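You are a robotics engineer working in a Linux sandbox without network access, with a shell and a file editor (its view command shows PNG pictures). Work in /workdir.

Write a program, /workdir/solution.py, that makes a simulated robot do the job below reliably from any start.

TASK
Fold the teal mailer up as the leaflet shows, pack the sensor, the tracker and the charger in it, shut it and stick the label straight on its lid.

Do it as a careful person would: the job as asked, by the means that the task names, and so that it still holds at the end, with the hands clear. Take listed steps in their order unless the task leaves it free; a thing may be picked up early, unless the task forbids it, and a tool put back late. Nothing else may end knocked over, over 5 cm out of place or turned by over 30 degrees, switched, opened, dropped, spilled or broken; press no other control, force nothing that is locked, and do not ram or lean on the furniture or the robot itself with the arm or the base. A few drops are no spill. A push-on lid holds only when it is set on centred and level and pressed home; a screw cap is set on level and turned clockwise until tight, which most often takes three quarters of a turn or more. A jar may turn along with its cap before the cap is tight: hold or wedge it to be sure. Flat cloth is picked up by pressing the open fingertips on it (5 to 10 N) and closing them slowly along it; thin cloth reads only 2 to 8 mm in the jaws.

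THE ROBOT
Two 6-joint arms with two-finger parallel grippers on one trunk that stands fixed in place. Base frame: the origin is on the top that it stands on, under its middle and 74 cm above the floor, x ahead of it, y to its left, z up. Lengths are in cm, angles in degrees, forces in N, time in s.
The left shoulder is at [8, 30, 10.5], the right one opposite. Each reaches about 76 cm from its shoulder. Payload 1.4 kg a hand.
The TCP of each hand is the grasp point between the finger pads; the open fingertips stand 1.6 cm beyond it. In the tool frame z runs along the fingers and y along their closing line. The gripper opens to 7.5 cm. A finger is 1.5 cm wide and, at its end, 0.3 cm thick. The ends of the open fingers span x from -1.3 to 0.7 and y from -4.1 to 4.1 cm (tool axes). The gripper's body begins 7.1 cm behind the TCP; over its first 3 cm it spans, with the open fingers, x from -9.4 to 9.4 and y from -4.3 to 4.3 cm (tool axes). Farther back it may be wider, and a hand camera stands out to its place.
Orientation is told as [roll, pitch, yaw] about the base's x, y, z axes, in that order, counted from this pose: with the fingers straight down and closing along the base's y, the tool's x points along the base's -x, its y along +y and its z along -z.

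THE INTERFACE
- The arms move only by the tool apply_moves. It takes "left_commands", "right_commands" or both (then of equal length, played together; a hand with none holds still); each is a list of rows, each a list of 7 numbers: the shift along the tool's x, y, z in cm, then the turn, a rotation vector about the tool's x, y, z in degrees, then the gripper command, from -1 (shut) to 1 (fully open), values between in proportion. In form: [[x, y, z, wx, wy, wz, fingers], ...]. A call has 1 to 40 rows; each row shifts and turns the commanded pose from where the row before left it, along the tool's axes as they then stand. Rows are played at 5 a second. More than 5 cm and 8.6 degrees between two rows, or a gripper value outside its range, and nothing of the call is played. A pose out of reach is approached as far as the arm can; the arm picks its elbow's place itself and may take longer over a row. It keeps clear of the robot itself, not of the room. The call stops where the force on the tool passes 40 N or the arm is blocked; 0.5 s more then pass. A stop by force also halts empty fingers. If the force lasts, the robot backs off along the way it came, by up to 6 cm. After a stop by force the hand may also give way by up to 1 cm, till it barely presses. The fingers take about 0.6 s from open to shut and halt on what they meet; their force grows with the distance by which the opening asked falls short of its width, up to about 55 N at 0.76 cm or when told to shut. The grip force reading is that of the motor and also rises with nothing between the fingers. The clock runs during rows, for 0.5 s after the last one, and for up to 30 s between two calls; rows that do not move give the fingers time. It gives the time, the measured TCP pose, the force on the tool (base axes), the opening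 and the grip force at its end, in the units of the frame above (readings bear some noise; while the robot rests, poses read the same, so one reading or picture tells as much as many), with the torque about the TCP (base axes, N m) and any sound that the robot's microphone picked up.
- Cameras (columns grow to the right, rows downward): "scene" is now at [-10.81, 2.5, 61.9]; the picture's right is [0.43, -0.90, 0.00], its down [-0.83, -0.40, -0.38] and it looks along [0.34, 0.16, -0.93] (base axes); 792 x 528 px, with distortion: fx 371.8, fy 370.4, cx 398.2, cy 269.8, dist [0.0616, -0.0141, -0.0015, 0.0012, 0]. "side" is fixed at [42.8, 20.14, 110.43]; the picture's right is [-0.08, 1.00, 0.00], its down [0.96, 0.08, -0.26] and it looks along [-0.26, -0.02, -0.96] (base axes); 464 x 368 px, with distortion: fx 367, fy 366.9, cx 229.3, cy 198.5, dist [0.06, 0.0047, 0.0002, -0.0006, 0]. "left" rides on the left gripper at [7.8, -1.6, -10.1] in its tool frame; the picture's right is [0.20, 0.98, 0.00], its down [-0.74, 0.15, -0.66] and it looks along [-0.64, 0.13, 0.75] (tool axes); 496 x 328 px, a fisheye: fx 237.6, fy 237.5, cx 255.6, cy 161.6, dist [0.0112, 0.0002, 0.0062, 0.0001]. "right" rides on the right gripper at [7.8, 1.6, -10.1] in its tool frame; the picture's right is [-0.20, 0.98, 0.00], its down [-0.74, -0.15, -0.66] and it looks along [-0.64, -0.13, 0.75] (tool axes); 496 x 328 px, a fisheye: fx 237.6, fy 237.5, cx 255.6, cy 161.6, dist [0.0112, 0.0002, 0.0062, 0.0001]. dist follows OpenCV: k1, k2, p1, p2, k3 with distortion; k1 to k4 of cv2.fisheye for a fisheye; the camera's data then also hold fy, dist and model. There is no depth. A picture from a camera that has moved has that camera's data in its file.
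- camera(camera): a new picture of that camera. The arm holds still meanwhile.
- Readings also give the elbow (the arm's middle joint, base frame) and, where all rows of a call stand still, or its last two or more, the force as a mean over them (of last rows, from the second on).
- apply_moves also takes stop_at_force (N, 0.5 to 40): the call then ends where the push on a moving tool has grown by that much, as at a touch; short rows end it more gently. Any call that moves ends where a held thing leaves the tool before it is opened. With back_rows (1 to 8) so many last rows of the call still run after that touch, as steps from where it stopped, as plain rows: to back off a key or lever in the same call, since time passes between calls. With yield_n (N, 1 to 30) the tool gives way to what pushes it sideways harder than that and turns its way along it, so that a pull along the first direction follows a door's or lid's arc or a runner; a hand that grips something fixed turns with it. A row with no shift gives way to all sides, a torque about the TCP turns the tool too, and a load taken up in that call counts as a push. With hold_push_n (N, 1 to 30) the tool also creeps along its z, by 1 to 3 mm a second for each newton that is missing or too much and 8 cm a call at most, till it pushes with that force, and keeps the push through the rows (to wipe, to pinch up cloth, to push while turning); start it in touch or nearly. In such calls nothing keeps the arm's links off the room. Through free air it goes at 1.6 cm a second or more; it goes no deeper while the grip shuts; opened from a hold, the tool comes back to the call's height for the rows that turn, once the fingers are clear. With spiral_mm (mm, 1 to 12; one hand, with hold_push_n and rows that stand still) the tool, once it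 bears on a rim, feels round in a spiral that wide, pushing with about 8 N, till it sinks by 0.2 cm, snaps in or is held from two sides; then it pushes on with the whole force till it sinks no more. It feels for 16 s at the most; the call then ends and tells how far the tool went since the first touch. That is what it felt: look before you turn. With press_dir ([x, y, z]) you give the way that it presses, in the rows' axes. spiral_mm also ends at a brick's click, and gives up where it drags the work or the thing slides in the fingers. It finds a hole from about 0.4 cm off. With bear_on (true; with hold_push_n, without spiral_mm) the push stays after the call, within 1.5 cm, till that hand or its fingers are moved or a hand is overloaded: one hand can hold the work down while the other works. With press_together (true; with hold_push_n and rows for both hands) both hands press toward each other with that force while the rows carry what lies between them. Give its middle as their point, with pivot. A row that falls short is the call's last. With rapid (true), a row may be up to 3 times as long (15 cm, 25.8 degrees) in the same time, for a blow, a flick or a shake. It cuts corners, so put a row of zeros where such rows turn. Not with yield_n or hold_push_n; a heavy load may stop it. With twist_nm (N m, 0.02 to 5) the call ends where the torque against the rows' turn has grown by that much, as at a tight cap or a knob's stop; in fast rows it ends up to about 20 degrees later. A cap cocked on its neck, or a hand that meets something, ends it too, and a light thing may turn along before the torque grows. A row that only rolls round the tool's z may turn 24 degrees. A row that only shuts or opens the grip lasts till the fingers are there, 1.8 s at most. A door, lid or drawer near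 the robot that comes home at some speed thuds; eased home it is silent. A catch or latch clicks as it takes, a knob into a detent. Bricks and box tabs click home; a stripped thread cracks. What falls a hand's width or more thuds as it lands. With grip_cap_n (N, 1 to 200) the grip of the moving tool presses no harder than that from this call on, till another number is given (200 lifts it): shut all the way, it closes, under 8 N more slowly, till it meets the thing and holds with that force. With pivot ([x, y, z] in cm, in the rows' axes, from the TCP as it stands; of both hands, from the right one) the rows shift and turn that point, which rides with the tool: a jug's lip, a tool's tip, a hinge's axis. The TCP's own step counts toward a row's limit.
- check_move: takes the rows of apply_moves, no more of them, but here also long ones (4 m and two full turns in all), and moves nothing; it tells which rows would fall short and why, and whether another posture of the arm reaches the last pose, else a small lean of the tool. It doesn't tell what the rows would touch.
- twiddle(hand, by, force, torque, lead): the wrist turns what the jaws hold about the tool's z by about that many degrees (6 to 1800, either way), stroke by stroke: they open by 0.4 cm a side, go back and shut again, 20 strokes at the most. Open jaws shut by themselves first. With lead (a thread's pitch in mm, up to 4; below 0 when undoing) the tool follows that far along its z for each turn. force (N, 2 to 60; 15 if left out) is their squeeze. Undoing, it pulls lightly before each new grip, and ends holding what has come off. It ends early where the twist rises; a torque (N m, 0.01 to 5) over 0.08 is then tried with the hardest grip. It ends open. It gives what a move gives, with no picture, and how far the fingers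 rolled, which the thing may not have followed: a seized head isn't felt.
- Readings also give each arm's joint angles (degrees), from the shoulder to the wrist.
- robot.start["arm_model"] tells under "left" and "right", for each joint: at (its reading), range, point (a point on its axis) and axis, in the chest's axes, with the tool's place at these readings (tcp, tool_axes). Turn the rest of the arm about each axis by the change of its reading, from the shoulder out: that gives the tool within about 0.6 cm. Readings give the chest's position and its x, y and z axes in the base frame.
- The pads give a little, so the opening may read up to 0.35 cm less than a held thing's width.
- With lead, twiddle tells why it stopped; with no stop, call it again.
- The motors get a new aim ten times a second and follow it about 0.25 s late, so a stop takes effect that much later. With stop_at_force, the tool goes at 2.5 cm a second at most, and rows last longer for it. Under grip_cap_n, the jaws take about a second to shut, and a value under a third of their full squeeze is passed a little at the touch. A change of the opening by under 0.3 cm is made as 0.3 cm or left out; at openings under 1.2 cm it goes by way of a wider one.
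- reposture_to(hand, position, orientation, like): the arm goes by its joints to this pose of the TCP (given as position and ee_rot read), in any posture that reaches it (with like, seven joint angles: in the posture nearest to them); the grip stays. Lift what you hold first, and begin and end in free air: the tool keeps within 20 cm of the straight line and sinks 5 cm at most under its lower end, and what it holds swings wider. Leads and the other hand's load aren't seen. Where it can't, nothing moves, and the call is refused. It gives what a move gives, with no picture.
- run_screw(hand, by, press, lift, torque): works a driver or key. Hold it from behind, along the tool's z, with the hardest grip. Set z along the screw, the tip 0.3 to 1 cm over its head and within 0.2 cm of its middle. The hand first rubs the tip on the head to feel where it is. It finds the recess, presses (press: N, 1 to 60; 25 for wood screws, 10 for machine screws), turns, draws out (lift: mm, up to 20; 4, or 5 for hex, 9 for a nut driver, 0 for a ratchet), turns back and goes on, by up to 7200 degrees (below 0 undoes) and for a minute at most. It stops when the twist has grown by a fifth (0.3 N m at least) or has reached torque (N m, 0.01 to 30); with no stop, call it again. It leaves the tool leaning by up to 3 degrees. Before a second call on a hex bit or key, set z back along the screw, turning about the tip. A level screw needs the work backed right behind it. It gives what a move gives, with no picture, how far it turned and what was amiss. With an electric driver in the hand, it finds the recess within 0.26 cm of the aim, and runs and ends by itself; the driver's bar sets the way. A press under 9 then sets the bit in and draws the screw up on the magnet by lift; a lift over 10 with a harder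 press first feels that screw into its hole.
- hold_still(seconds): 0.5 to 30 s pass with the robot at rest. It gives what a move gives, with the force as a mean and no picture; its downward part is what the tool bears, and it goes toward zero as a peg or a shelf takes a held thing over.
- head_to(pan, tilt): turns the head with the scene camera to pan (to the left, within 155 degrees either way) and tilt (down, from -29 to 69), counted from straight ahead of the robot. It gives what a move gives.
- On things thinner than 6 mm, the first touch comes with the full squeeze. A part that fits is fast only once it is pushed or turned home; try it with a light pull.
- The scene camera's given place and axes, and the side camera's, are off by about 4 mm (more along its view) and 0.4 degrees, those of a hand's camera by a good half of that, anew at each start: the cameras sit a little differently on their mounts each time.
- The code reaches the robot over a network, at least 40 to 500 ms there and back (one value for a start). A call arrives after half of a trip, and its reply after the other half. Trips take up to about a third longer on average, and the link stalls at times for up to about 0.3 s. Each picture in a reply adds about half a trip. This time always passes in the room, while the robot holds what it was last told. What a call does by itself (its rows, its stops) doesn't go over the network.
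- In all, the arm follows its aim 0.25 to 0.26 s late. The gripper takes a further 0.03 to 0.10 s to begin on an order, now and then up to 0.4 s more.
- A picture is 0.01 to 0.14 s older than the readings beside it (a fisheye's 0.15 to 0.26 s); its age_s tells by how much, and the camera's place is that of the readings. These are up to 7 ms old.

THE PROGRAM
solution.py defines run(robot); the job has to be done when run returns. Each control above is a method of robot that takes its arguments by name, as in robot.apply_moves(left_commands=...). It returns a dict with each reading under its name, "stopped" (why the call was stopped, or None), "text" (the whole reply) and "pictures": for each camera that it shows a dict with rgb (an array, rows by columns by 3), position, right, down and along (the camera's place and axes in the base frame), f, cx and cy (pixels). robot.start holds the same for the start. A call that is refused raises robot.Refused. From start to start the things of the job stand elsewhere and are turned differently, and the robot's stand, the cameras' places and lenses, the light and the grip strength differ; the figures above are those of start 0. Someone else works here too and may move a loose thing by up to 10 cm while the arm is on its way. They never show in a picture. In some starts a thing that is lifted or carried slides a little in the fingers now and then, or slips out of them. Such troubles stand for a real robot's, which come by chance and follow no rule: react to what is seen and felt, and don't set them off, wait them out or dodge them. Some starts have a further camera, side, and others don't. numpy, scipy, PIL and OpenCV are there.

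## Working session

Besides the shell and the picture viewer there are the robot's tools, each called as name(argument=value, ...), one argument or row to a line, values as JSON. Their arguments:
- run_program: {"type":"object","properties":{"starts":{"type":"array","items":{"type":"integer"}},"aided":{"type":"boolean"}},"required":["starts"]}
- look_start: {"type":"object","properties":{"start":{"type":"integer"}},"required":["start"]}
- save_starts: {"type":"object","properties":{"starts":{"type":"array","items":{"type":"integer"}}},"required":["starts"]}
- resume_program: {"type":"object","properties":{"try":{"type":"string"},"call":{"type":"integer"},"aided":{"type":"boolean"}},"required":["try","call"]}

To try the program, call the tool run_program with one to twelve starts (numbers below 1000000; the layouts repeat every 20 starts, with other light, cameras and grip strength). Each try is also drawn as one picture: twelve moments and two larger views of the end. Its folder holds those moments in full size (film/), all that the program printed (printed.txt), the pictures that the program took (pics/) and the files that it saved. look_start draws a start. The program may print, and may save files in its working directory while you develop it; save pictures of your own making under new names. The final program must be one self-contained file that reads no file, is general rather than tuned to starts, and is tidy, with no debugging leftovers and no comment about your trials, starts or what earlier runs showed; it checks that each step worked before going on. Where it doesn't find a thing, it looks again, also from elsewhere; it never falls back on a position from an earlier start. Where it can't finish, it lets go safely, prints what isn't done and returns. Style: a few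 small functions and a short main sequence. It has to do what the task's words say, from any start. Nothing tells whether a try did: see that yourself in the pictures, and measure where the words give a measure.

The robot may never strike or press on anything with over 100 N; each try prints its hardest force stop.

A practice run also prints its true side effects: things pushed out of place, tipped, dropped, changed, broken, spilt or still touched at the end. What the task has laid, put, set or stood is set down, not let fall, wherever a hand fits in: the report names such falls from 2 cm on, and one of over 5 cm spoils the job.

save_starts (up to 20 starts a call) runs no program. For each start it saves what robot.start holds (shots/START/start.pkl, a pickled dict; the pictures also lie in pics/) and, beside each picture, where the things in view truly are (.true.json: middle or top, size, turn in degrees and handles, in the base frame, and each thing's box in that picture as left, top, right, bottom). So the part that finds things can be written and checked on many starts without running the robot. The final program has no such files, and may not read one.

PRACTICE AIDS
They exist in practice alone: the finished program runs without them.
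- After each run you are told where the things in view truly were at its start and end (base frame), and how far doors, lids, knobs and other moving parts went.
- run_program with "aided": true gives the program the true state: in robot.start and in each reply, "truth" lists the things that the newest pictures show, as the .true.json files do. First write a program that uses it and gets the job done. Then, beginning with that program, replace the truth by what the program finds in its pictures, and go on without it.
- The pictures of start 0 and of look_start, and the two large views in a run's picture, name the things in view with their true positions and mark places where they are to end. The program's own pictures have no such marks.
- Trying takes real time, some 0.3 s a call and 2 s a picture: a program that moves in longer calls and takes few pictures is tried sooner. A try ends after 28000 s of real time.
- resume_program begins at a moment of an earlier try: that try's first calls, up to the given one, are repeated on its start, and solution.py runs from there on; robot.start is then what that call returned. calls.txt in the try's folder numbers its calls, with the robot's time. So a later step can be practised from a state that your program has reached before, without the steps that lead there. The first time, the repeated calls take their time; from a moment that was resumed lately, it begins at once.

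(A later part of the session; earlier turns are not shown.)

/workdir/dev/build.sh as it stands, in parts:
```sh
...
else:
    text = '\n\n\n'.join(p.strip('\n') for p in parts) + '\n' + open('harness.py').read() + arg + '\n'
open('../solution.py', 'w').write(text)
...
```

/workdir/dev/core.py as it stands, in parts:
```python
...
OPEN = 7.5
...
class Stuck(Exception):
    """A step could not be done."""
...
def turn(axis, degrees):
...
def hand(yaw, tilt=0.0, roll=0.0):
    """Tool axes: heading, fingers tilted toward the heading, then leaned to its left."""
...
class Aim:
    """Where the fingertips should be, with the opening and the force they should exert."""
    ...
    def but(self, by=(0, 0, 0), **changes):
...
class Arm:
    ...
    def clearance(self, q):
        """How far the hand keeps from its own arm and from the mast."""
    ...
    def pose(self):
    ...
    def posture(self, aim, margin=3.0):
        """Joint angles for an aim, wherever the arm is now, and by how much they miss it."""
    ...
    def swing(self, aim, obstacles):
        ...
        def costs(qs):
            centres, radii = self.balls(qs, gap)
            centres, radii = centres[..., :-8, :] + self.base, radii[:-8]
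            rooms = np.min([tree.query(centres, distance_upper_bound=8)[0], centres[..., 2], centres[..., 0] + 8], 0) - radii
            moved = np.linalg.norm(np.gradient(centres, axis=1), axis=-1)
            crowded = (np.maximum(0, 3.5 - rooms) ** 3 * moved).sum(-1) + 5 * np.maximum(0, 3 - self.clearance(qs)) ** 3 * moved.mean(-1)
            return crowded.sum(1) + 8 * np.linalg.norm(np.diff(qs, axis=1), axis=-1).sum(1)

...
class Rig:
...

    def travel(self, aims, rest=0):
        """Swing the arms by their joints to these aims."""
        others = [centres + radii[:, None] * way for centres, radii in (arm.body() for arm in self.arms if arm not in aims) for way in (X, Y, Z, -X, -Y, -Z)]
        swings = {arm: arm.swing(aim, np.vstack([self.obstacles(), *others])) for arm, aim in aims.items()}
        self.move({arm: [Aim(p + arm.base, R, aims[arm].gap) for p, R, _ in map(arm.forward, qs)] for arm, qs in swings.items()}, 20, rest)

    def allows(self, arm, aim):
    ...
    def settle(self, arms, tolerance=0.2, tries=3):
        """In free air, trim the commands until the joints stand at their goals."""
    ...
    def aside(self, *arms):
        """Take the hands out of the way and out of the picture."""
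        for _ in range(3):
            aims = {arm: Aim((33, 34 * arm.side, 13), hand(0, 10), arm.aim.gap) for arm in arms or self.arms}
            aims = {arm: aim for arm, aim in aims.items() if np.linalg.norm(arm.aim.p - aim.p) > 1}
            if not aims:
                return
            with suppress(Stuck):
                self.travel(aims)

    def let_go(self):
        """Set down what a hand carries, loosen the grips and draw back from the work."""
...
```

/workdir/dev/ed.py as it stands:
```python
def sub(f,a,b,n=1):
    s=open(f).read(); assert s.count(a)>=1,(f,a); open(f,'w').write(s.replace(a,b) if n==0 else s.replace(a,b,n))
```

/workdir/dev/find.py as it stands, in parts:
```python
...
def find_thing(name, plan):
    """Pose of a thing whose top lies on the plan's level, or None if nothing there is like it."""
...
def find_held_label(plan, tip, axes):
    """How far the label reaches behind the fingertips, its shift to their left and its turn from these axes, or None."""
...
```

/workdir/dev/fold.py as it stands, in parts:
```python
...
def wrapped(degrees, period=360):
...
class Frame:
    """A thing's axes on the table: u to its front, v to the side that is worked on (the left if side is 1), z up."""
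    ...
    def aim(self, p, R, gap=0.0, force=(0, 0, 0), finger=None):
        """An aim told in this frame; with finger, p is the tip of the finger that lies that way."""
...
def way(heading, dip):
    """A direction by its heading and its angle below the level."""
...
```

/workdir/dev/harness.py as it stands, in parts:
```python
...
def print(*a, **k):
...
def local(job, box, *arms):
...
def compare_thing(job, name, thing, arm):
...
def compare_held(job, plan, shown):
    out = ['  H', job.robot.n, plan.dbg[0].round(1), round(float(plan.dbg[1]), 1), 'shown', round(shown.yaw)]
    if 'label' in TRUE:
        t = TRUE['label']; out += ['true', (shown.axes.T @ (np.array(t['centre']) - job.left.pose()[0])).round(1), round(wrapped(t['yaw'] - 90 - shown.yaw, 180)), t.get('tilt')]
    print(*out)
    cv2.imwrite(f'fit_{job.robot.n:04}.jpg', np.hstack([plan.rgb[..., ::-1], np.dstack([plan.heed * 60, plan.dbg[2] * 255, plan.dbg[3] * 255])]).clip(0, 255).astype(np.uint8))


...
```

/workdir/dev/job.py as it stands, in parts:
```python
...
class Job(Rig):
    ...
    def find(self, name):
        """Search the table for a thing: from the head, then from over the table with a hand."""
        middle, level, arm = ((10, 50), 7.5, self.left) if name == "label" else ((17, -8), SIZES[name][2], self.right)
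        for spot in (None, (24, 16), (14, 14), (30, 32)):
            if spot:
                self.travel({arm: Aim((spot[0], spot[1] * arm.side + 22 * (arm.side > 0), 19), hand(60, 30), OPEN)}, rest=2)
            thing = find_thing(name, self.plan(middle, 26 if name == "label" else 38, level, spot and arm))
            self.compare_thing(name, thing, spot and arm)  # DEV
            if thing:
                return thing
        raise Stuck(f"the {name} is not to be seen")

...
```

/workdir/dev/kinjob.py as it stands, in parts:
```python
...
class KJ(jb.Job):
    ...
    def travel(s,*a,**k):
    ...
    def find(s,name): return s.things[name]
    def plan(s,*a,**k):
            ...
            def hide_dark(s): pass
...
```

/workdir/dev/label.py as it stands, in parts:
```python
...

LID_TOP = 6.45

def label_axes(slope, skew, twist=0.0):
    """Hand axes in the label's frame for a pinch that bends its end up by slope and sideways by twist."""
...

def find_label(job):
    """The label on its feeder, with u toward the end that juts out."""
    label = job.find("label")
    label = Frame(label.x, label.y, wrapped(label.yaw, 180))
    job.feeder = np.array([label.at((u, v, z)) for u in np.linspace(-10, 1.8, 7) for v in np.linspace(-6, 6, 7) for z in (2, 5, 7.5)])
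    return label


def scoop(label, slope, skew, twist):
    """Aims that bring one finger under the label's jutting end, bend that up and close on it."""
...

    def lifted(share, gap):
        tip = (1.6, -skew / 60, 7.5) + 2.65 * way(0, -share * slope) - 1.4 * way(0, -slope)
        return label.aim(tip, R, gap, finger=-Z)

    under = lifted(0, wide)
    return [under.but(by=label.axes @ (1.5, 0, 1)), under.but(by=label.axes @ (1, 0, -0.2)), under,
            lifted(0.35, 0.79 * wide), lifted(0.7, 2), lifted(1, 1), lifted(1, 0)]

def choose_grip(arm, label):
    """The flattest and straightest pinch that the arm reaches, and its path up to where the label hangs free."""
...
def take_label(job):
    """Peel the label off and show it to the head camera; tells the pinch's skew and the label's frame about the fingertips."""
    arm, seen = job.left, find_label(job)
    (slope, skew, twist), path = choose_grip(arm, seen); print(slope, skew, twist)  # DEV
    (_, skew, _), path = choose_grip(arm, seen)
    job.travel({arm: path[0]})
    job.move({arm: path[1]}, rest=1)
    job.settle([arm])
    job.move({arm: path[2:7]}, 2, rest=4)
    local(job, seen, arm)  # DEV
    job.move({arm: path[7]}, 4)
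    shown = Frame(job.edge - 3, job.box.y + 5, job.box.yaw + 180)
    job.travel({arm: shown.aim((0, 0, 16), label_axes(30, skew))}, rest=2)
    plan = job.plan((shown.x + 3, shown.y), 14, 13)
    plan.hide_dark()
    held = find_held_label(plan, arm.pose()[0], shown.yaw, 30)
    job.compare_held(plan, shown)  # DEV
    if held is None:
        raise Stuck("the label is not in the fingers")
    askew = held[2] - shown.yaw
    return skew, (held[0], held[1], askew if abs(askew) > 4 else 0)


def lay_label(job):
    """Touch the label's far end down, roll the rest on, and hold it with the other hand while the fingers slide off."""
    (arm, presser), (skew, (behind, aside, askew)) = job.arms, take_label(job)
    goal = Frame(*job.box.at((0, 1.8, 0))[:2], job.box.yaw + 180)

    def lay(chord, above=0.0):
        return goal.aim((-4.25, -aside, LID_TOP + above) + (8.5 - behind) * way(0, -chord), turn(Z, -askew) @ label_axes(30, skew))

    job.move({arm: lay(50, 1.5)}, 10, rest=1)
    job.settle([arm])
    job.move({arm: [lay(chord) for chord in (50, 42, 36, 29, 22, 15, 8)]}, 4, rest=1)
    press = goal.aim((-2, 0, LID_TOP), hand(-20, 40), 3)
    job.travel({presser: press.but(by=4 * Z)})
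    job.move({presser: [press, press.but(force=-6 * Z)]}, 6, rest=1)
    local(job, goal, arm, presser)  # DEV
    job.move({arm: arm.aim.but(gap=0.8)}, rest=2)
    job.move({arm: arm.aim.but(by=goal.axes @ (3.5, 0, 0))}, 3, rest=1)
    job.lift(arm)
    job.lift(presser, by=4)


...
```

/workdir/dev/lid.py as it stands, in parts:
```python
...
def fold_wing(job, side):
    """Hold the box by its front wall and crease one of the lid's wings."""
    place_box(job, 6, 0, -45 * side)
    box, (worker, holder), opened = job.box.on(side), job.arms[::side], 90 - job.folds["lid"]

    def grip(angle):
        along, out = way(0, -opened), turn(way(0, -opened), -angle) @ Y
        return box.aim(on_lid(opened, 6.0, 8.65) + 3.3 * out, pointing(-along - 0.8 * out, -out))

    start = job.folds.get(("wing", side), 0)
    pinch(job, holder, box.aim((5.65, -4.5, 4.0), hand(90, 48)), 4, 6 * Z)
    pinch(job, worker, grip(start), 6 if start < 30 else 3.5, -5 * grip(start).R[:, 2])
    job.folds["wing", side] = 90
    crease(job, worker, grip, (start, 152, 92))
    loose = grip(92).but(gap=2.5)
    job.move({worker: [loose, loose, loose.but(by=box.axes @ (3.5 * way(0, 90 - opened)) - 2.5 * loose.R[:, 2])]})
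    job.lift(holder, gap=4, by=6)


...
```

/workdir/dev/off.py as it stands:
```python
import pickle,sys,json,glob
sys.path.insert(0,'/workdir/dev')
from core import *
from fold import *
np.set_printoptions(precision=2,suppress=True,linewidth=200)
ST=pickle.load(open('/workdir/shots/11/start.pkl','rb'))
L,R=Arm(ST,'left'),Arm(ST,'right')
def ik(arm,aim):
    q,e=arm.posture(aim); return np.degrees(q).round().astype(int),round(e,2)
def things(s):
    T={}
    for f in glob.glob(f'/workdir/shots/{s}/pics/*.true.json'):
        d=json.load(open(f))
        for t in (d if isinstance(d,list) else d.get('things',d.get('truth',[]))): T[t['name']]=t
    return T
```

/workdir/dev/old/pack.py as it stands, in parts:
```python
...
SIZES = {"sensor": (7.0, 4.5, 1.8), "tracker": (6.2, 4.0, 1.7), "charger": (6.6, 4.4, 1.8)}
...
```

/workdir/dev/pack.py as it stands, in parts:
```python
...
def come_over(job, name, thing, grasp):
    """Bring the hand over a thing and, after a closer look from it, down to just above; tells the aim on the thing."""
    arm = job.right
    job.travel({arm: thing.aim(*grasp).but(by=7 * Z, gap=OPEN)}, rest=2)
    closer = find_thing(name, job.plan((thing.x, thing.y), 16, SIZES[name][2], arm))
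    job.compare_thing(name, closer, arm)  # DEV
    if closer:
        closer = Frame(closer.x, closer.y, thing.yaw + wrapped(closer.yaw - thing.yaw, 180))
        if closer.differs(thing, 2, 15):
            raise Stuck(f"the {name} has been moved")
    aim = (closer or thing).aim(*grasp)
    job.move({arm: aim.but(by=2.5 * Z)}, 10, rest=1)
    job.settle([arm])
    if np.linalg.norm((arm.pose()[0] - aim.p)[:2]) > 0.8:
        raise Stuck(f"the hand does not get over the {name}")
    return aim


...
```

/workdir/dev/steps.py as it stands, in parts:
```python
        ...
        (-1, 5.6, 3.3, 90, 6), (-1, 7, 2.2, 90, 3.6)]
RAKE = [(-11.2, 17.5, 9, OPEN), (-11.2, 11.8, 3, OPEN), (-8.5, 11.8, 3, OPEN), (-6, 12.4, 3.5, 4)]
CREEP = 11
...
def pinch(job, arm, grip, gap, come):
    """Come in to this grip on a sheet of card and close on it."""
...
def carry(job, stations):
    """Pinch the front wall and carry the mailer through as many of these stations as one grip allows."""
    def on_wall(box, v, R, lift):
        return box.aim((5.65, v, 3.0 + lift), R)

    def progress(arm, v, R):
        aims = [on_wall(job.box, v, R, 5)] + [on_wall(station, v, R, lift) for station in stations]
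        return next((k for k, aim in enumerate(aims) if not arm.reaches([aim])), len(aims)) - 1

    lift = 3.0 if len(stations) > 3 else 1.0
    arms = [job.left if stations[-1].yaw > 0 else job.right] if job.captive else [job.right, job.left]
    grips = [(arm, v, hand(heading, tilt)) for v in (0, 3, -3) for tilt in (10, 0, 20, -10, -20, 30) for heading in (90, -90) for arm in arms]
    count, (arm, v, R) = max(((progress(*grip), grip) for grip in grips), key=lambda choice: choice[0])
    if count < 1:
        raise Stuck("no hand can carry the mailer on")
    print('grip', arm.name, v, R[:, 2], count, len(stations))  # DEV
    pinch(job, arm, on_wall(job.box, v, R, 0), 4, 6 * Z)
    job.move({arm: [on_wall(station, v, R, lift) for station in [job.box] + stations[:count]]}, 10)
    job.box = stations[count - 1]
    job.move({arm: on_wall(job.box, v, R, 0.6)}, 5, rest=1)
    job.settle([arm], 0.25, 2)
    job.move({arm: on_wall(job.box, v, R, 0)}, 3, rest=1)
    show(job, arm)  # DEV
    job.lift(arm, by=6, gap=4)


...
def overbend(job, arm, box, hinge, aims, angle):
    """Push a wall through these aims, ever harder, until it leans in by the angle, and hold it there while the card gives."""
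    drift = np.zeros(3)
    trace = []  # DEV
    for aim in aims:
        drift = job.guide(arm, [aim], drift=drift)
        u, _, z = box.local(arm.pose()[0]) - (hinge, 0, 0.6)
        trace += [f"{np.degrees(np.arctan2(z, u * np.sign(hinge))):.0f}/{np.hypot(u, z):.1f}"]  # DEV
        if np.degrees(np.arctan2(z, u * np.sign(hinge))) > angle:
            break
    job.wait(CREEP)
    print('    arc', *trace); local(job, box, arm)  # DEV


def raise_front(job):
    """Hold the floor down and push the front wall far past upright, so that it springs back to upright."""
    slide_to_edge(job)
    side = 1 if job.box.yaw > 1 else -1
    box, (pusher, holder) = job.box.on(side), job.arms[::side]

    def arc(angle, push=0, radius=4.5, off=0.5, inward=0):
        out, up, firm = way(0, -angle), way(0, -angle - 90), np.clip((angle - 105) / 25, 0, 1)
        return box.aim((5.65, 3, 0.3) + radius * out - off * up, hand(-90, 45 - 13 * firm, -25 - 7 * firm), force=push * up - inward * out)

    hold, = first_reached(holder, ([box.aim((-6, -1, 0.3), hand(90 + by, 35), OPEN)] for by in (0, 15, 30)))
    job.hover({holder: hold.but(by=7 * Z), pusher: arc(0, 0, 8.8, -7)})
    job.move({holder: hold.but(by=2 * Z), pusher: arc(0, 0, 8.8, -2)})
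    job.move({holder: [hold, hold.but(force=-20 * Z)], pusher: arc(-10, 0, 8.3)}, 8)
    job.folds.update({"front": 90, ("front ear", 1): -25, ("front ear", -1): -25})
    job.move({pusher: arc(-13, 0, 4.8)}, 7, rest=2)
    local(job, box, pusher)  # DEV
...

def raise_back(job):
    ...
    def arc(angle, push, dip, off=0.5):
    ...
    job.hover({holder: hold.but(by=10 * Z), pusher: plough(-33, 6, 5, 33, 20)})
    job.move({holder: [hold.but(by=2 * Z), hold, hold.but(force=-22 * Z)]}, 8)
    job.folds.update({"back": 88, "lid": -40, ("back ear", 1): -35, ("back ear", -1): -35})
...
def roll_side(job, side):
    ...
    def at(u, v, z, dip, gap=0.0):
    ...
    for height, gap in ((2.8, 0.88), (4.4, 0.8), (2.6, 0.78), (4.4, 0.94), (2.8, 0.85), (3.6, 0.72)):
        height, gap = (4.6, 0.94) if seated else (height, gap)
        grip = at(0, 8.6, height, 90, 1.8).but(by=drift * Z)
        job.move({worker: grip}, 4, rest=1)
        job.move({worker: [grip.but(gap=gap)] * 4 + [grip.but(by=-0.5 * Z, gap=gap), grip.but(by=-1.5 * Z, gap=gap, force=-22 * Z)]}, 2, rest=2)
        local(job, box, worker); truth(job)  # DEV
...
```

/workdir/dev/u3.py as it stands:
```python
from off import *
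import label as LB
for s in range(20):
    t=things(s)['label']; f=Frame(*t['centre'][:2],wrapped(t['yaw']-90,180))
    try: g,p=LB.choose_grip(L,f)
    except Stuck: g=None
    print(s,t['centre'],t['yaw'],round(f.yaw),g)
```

```bash
cd /workdir/dev; python3 - <<'E'
from ed import sub
# label
sub('label.py','''def find_label(job):
    """The label on its feeder, with u toward the end that juts out."""
    label = job.find("label")
    label = Frame(label.x, label.y, wrapped(label.yaw, 180))
    job.feeder = np.array([label.at((u, v, z)) for u in np.linspace(-10, 1.8, 7) for v in np.linspace(-6, 6, 7) for z in (2, 5, 7.5)])
    return label
''','''def label_on_feeder(job, arm=None):
    label = find_thing("label", job.plan((10, 52), 26, FEEDER_TOP, arm))
    job.compare_thing("label", label, arm)  # DEV
    return label


def find_label(job):
    """The label on its feeder, with u toward the end that juts out; the left arm first leans out of the way."""
    for spot, heading, arm in (((52, 14, 16), -20, None), ((45, 5, 24), -35, None), ((24, 38, 19), 60, job.left)):
        job.travel({job.left: Aim(spot, hand(heading, 30), OPEN)})
        label = label_on_feeder(job, arm)
        if label:
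            label = Frame(label.x, label.y, wrapped(label.yaw, 180))
            job.feeder = np.array([label.at((u, v, z)) for u in np.linspace(-10, 1.8, 7) for v in np.linspace(-6, 6, 7) for z in (2, 5, FEEDER_TOP)])
            return label
    raise Stuck("the label is not to be seen")
''')
sub('label.py','LID_TOP = 6.45','LID_TOP, FEEDER_TOP = 6.45, 7.5')
sub('label.py','''    def lifted(share, gap):
        tip = (1.6, -skew / 60, 7.5) + 2.65 * way(0, -share * slope) - 1.4 * way(0, -slope)
        return label.aim(tip, R, gap, finger=-Z)

    under = lifted(0, wide)
    return [under.but(by=label.axes @ (1.5, 0, 1)), under.but(by=label.axes @ (1, 0, -0.2)), under,
''','''    def lifted(share, gap):
        tip = (1.6, -skew / 60, FEEDER_TOP) + 2.65 * way(0, -share * slope) - 1.55 * way(0, -slope)
        return label.aim(tip, R, gap, finger=-Z)

    under = lifted(0, wide + 1).but(by=min(0, slope / 45 - 1.3) * Z)
    return [under.but(by=label.axes @ (2.5, 0, 1)), under.but(by=label.axes @ (2, 0, 0)), under,
''')
sub('label.py','''    """Peel the label off and show it to the head camera; tells the pinch's skew and the label's frame about the fingertips."""''',
'''    """Peel the label off and show it to the head camera; tells the pinch's skew and where the label lies in it."""''')
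sub('label.py','''    (slope, skew, twist), path = choose_grip(arm, seen); print(slope, skew, twist)  # DEV
    (_, skew, _), path = choose_grip(arm, seen)
''','''    (slope, skew, twist), path = choose_grip(arm, seen)
    print(slope, skew, twist)  # DEV
''')
sub('label.py','''    plan = job.plan((shown.x + 3, shown.y), 14, 13)
    plan.hide_dark()
    held = find_held_label(plan, arm.pose()[0], shown.yaw, 30)
    job.compare_held(plan, shown)  # DEV
    if held is None:
        raise Stuck("the label is not in the fingers")
    askew = held[2] - shown.yaw
    return skew, (held[0], held[1], askew if abs(askew) > 4 else 0)
''','''    plan = job.plan((shown.x + 3, shown.y), 14, 13)
    plan.hide_dark()
    held = find_held_label(plan, arm.pose()[0], shown.axes @ turn(Y, -30))
    job.compare_held(plan, shown)  # DEV
    if held is None and label_on_feeder(job):
        raise Stuck("the label has stayed on the feeder")
    behind, aside, askew = (1.2, skew / 45, twist * np.sin(np.radians(slope))) if held is None else held
    return skew - askew * (1 if abs(askew) > 4 else 0.5), behind, aside
''')
sub('label.py','(arm, presser), (skew, (behind, aside, askew)) =','(arm, presser), (skew, behind, aside) =')
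sub('label.py','turn(Z, -askew) @ label_axes(30, skew))','label_axes(30, skew))')
sub('job.py','''        middle, level, arm = ((10, 50), 7.5, self.left) if name == "label" else ((17, -8), SIZES[name][2], self.right)
        for spot in (None, (24, 16), (14, 14), (30, 32)):
            if spot:
                self.travel({arm: Aim((spot[0], spot[1] * arm.side + 22 * (arm.side > 0), 19), hand(60, 30), OPEN)}, rest=2)
            thing = find_thing(name, self.plan(middle, 26 if name == "label" else 38, level, spot and arm))
            self.compare_thing(name, thing, spot and arm)  # DEV
''','''        for spot in (None, (24, -16, 19), (14, -14, 19), (30, -32, 19)):
            if spot:
                self.travel({self.right: Aim(spot, hand(60, 30), OPEN)})
            thing = find_thing(name, self.plan((17, -8), 38, SIZES[name][2], spot and self.right))
            self.compare_thing(name, thing, spot and self.right)  # DEV
''')
# travel settles
sub('core.py','''    def travel(self, aims, rest=0):
        """Swing the arms by their joints to these aims."""''','''    def travel(self, aims, tolerance=0.5):
        """Swing the arms by their joints to these aims."""''')
sub('core.py','''for arm, qs in swings.items()}, 20, rest)
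''','''for arm, qs in swings.items()}, 20, 1)
        self.settle(list(aims), tolerance, 2)
''')
sub('core.py','''                self.travel(aims)

''','''                self.travel(aims, np.inf)

''')
sub('pack.py','gap=OPEN)}, rest=2)','gap=OPEN)})')
sub('label.py','label_axes(30, skew))}, rest=2)','label_axes(30, skew))})')
sub('core.py','''centres, radii = centres[..., :-8, :] + self.base, radii[:-8]''','''centres, radii = centres[..., :-UPPER_ARM, :] + self.base, radii[:-UPPER_ARM]''')
sub('core.py','''MAST = ''','''UPPER_ARM = 8
MAST = ''')
# steps
sub('steps.py','RAKE = [(-11.2, 17.5, 9, OPEN), (-11.2, 11.8, 3, OPEN), (-8.5, 11.8, 3, OPEN), (-6, 12.4, 3.5, 4)]',
 'RAKE = [(-11.2, 17.5, 9, OPEN), (-11.2, 11.8, 3, OPEN), (-10.2, 11.8, 3, OPEN), (-8.2, 13, 3, OPEN), (-6, 12.9, 3.5, 4)]')
sub('steps.py','pinch(job, arm, on_wall(job.box, v, R, 0), 4, 6 * Z)','pinch(job, arm, on_wall(job.box, v, R, 0), 5.5, 6 * Z)')
sub('lid.py','hand(90, 48)), 4, 6 * Z)','hand(90, 48)), 5, 6 * Z)')
sub('steps.py','''        u, _, z = box.local(arm.pose()[0]) - (hinge, 0, 0.6)
''','''        p, R = arm.pose()
        u, _, z = box.local(p + R[:, 1] * np.sign(R[:, 1] @ box.axes[:, 0]) * aim.gap / 2) - (hinge, 0, 0.6)
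''')
sub('steps.py','''    """Hold the floor down and push the front wall far past upright, so that it springs back to upright."""''',
'''    """Hold the floor down, hook a finger under the front wall and push that far past upright, to where it springs back from."""''')
sub('steps.py','''        return box.aim((5.65, 3, 0.3) + radius * out - off * up, hand(-90, 45 - 13 * firm, -25 - 7 * firm), force=push * up - inward * out)
''','''        R = hand(-84 - 6 * firm, 45 - 13 * firm, -35 + 3 * firm)
        return box.aim((5.65, 3, 0.3) + radius * out - off * up, R, 4, push * up - inward * out, finger=X)
''')
sub('steps.py','''hold.but(force=-20 * Z)], pusher: arc(-10, 0, 8.3)}, 8)''','''hold.but(force=-18 * Z)], pusher: arc(-11, 0, 8.3)}, 8)''')
sub('steps.py','''arc(-13, 0, 4.8)}, 7, rest=2)''','''arc(-16, 0, 5)}, 7, rest=2)''')
sub('steps.py','hold.but(force=-22 * Z)]}, 8)','hold.but(force=-20 * Z)]}, 8)')
sub('steps.py','grip.but(by=-1.5 * Z, gap=gap, force=-22 * Z)','grip.but(by=-1.2 * Z, gap=gap, force=-19 * Z)')
sub('steps.py','height, gap = (4.6, 0.94) if seated','height, gap = (4.6, 0.9) if seated')
sub('harness.py',"plan.dbg[0].round(1), round(float(plan.dbg[1]), 1), 'shown', round(shown.yaw)]","plan.dbg[0].round(1), round(float(plan.dbg[1]), 1)]")
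E
grep -n "travel(" *.py | grep -v '^t[0-9]\|^g[0-9]\|exp.py\|dbg.py'; cat kinjob.py
```

```text
core.py:328:    def travel(self, aims, tolerance=0.5):
core.py:380:                self.travel(aims, np.inf)
job.py:58:        self.travel(aims)
job.py:67:                self.travel({self.right: Aim(spot, hand(60, 30), OPEN)})
kinjob.py:9:    def travel(s,*a,**k):
kinjob.py:10:        s.mode='T'; s.ob=cKDTree(s.obstacles()); super().travel(*a,**k); s.mode=''
label.py:20:        job.travel({job.left: Aim(spot, hand(heading, 30), OPEN)})
label.py:60:    job.travel({arm: path[0]})
label.py:67:    job.travel({arm: shown.aim((0, 0, 16), label_axes(30, skew))})
label.py:90:    job.travel({presser: press.but(by=4 * Z)})
label.py:111:    job.travel({arm: dabs[0].but(by=3 * Z)})
pack.py:14:    job.travel({arm: thing.aim(*grasp).but(by=7 * Z, gap=OPEN)})
pack.py:82:    job.travel({job.right: down.but(by=5 * Z)})
pack.py:102:    job.travel({arm: down.but(by=9 * Z - 2 * down.R[:, 2] * (1, 1, 0))})
steps.py:190:    job.travel({arm: path[0]})
"""Kinematics-only stand-in: reports reach, joint margins and clearances of a step."""
from off import *
import core, job as jb, steps, lid, pack, label, main, builtins
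from find import SIZES
class Fake:
    start=ST; n=0
class KJ(jb.Job):
    carrying=False
    def travel(s,*a,**k):
        s.mode='T'; s.ob=cKDTree(s.obstacles()); super().travel(*a,**k); s.mode=''
    mode=''
    def __init__(s,box,folds=None,things=None):
        super().__init__(Fake()); s.edge=34; s.box=box; s.folds=dict(folds or {}); s.things=things or {}; s.reset(); s.aside(); s.reset(); s.look()
    def reset(s): s.w={}; s.t=0
    def wait(s,t): s.t+=int(5*t)
    def look(s): pass
    def glimpse(s,loose): return s.box,{}
    def find(s,name): return s.things[name]
    def plan(s,*a,**k):
        class P:
            def hide_dark(s): pass
        return P()
    def allows(s,*a): return True
    def compare_thing(s,*a): pass
    def compare_held(s,*a): pass
    def mark(s,k,v):
        if v<s.w.get(k,(1e9,))[0]: s.w[k]=(v,s.t)
    def play(s,ticks,**o):
        for tick in ticks:
            s.t+=1
            for arm,aim in tick.items():
                arm.worst=0; arm.command(aim); arm.q=arm.goal-arm.zero-arm.sag(arm.goal); arm.gap=aim.gap or (4 if s.carrying else .2); n=arm.name[0]
                d=np.degrees(arm.goal); lim=np.degrees(arm.limits); m=np.minimum(d-lim[:,0],lim[:,1]-d)
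                s.mark(n+'miss',-arm.worst); s.mark(n+'clr',arm.clearance(arm.goal))
                for j in range(6): s.mark(f'{n}J{j+1}',m[j])
                c,r=arm.balls(arm.goal,aim.gap); B=list(range(14))
                if s.mode: s.mark(n+'Tob',(s.ob.query(c[:-8])[0]-r[:-8]).min())
                s.mark(n+'z',(c[B,2]-r[B]).min())
                if s.t%3==0: s.mark(n+'ob',(np.linalg.norm(c[B,None]-s.obstacles(),axis=2)-r[B,None]).min())
            (c,r),(c2,r2)=s.left.balls(s.left.goal),s.right.balls(s.right.goal); B=list(range(14))
            s.mark('arms',(np.linalg.norm(c[B,None]-c2[B],axis=2)-r[B,None]-r2[B]).min())
        s.clicks=2
        return len(ticks),None
    def report(s,tag=''):
        lim={'miss':-.15,'clr':1.0,'z':0.3,'ob':0.0,'Tob':2.0,'rms':4}
        print(tag,s.t,*[f'{k}={v:.1f}@{t}' for k,(v,t) in s.w.items() if v<lim.get(k[1:],2.5)]); s.reset()
CUR=[None]
for m in (steps,lid,pack,label,jb): m.truth=m.show=m.local=lambda *a,**k:None
for m in (steps,label,lid,pack): m.close_on_card=lambda j,a,p:j.move({a:p},8,rest=3); m.print=lambda *a,**k:None
pack.choose_grip,pack.find_label=label.choose_grip,label.find_label
pack.find_thing=lambda name,plan:None
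label.find_thing=lambda name,plan:CUR[0].box.__class__(*CUR[0].box.at((0,1.8,0))[:2],CUR[0].box.yaw)
label.find_held_label=lambda plan,tip,yaw,slope:(1.4,0,yaw)
_park=pack.park
def park(job,name):
    job.drawn=False; _park(job,name)
    if not job.drawn: job.things[name]=pack.parking(job,name)
_drag=pack.drag
def drag(job,arm,press,shift):
    _drag(job,arm,press,shift); job.drawn=True; print('   draw',press.p,shift)
    for n,t in job.things.items():
        if np.hypot(t.x-press.p[0],t.y-press.p[1])<1: job.things[n]=Frame(t.x+.6*shift[0],t.y+.6*shift[1],t.yaw)
pack.drag=drag
pack.park=park
BOXED={'front':90,'back':90,'lid':-40,**{(n,s):90 for n in HALF_PANELS for s in (1,-1)},'tuck':75}
def layout(s):
    T=things(s); m=T['teal mailer']
    j=KJ(Frame(*m['centre'][:2],wrapped(m['yaw']-90)),{},{n:Frame(*T[n]['centre'][:2],T[n]['yaw']-90*(n=='label')) for n in SIZES}); CUR[0]=j
    return j
if __name__=='__main__':
    for s in map(int,sys.argv[1:]):
        j=layout(s); print('## layout',s)
        for step,_ in main.STEPS[1:]:
            j.carrying=step.__name__ in ('clear_table','pack')
            try: step(j); j.report('  '+step.__name__)
            except Stuck as e: print('  STUCK',step.__name__,e); break
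```

```bash
cd /workdir/dev; python3 - <<'E'
from ed import sub
sub('kinjob.py','label.find_held_label=lambda plan,tip,yaw,slope:(1.4,0,yaw)','label.find_held_label=lambda plan,tip,axes:(1.4,0,0)\nlabel.label_on_feeder=lambda job,arm=None:job.things["label"]')
E
python3 u3.py | awk '{printf "%s:%s%s%s ", $1,$(NF-2),$(NF-1),$NF}'; echo; timeout 500 python3 kinjob.py 11 19 14 2>&1 | grep -v draw | cut -c1-200
```

```text
0:(20,-30,0) 1:(30,-30,0) 2:(30,-15,0) 3:(45,0,0) 4:(20,-30,0) 5:(30,-45,0) 6:(70,-15,0) 7:(50,-45,0) 8:(30,-15,0) 9:(35,-45,0) 10:(40,0,0) 11:(65,-15,0) 12:(20,-30,0) 13:(25,-30,0) 14:(70,30,0) 15:(20,0,0) 16:(40,30,0) 17:(35,-15,0) 18:(25,-30,0) 19:(25,-15,0) 
## layout 11
  clear_table 447
  raise_walls 469 rmiss=-2.6@43 arms=1.1@111 lmiss=-1.2@179 lJ4=1.5@87 lz=-2.5@328 lob=-1.3@366
  fold_ears 732 rob=-0.3@624 lob=-0.3@294
  roll_sides 248 rz=-2.5@157 lz=-2.5@33 arms=0.3@61 rob=-0.0@63 lob=-0.1@150
  fold_flaps 636 lmiss=-1.7@464 lJ4=1.5@463 arms=1.2@202 lob=-1.1@447 rmiss=-1.7@213 rJ4=1.5@212 rob=-0.6@279
  pack 432 rob=-0.5@270
  shut 171 lob=-1.3@81
  stick_label 380 lTob=1.8@43
## layout 19
  clear_table 346
  raise_walls 453 rz=-0.2@90 arms=1.1@111 lz=-2.5@312 lob=-1.1@348
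  fold_ears 732 rob=-0.3@624 lob=-0.3@294
  roll_sides 248 rz=-2.5@157 lz=-2.5@33 arms=0.3@61 rob=-0.0@63 lob=-0.1@150
  fold_flaps 636 lmiss=-1.7@464 lJ4=1.5@463 arms=1.2@202 lob=-1.1@447 rmiss=-1.7@213 rJ4=1.5@212 rob=-0.6@279
  pack 432 rob=-0.5@270
  shut 171 lob=-1.3@81
  stick_label 357
## layout 14
  clear_table 359
  raise_walls 457 rmiss=-1.6@42 arms=1.1@110 lmiss=-0.2@178 lJ4=1.5@178 lz=-2.5@316 lob=-1.3@354
  fold_ears 732 rob=-0.3@624 lob=-0.3@294
  roll_sides 248 rz=-2.5@157 lz=-2.5@33 arms=0.3@61 rob=-0.0@63 lob=-0.1@150
  fold_flaps 636 lmiss=-1.7@464 lJ4=1.5@463 arms=1.2@202 lob=-1.1@447 rmiss=-1.7@213 rJ4=1.5@212 rob=-0.6@279
  pack 364 rob=-0.5@249
  shut 155 rclr=0.9@50 lob=-1.4@66
  stick_label 331 lclr=0.9@45 lTob=1.7@43 arms=3.3@150 lob=-0.3@126
```

```bash
cd /workdir/dev; cat > u8.py <<'E'
from off import *
import label as LB
for s,g in ((11,(50,-45,0)),(10,(30,-15,0)),(14,(65,30,0)),(3,(40,0,0)),(17,(20,-30,0)),(6,(60,-30,0))):
    t=things(s)['label']; f=Frame(*t['centre'][:2],wrapped(t['yaw']-90,180))
    print(s,*[f"{ik(L,a)[0]} {ik(L,a)[1]} {L.clearance(L.posture(a)[0]):.1f} |" for a in LB.scoop(f,*g)[::2]])
E
python3 u8.py
```

```text
11 [-43  21 100  85 143  72] 0.14 12.8 | [-44  17 108  81 143  71] 0.0 12.0 | [-43  18 105  83 143  72] 0.0 12.1 | [-43  19 104  83 143  72] 0.0 12.2 |
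10 [-44   7 126  83 143  50] 0.0 1.9 | [-50   3 132  75 146  43] 0.0 0.3 | [-48   3 130  77 146  45] 0.0 0.6 | [-48   5 130  77 145  46] 0.0 0.8 |
14 [-60   5 121  85 112  11] 0.14 0.9 | [-66   6 122  81 115   6] 0.0 0.8 | [-64   5 121  84 114   8] 0.0 0.9 | [-63   5 121  85 114   8] 0.0 0.9 |
3 [-43  -1 126  78 136  31] 0.0 1.2 | [-49  -3 131  70 138  23] 0.0 0.3 | [-47  -3 129  73 137  25] 0.0 0.5 | [-47  -2 129  73 137  26] 0.0 0.6 |
17 [-21  14 127  85 154  60] 0.12 2.0 | [-25  11 133  77 157  53] 0.0 0.5 | [-24  12 132  78 157  55] 0.0 0.8 | [-24  13 132  77 156  55] 0.0 1.1 |
6 [-53  22  91  85 127  70] 0.43 14.0 | [-54  19  98  82 128  70] 0.0 13.2 | [-54  19  95  85 128  70] 0.0 13.2 | [-54  20  94  85 127  70] 0.06 13.3 |
```

```bash
cd /workdir; wc -l dev/*.py; cat dev/build.sh
```

```text
   392 dev/core.py
    11 dev/data.py
    22 dev/dbg.py
     2 dev/ed.py
    25 dev/exp.py
    14 dev/f1.py
    13 dev/f2.py
    24 dev/f3.py
    22 dev/f4.py
    39 dev/fd.py
   187 dev/find.py
    40 dev/flat.py
    73 dev/fold.py
    50 dev/g1.py
    22 dev/g2.py
    46 dev/g3.py
    44 dev/g4.py
    22 dev/g5.py
    24 dev/g6.py
    42 dev/geo.py
   184 dev/harness.py
   121 dev/job.py
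    35 dev/kin.py
    77 dev/kinjob.py
   122 dev/label.py
    73 dev/lib0.py
    86 dev/lid.py
    19 dev/main.py
    22 dev/mj.py
   167 dev/mock.py
    17 dev/montage.py
    15 dev/mt.py
    15 dev/off.py
   120 dev/pack.py
    17 dev/replay.py
   162 dev/see.py
   258 dev/steps.py
    19 dev/sysid.py
    20 dev/t1.py
    13 dev/t10.py
    23 dev/t11.py
    31 dev/t12.py
     8 dev/t13.py
    30 dev/t14.py
    20 dev/t15.py
     7 dev/t16.py
     8 dev/t17.py
    15 dev/t18.py
     8 dev/t19.py
    16 dev/t2.py
    15 dev/t20.py
     3 dev/t21.py
     5 dev/t22.py
    17 dev/t23.py
    30 dev/t24.py
    13 dev/t25.py
    31 dev/t26.py
    20 dev/t27.py
     8 dev/t28.py
     8 dev/t29.py
    24 dev/t3.py
    21 dev/t30.py
    20 dev/t4.py
    14 dev/t5.py
     7 dev/t6.py
    12 dev/t7.py
     6 dev/t8.py
    20 dev/t9.py
    23 dev/tc.py
     9 dev/te.py
    30 dev/tm.py
    19 dev/tv.py
    21 dev/u1.py
     7 dev/u2.py
     7 dev/u3.py
    10 dev/u4.py
     8 dev/u5.py
    18 dev/u6.py
    11 dev/u7.py
     5 dev/u8.py
    12 dev/v1.py
    14 dev/v2.py
     4 dev/v3.py
     7 dev/v4.py
  3321 total
#!/bin/bash
# build.sh [final | extra python line]
cd /workdir/dev
python3 - "$@" <<'PY'
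import re, sys
mods = 'core see fold find job steps lid pack label main'.split()
parts = [re.sub(r'^from (%s) import \*\n' % '|'.join(mods), '', open(m + '.py').read(), flags=re.M) for m in mods]
arg = sys.argv[1] if len(sys.argv) > 1 else ''
if arg == 'final':
    parts = [''.join(l for l in p.splitlines(True) if not l.rstrip().endswith('# DEV')) for p in parts]
    text = '\n\n\n'.join(p.strip('\n') for p in parts) + '\n'
else:
    text = '\n\n\n'.join(p.strip('\n') for p in parts) + '\n' + open('harness.py').read() + arg + '\n'
open('../solution.py', 'w').write(text)
PY
cd ..; python3 -B -c "import solution"; wc -l solution.py
```

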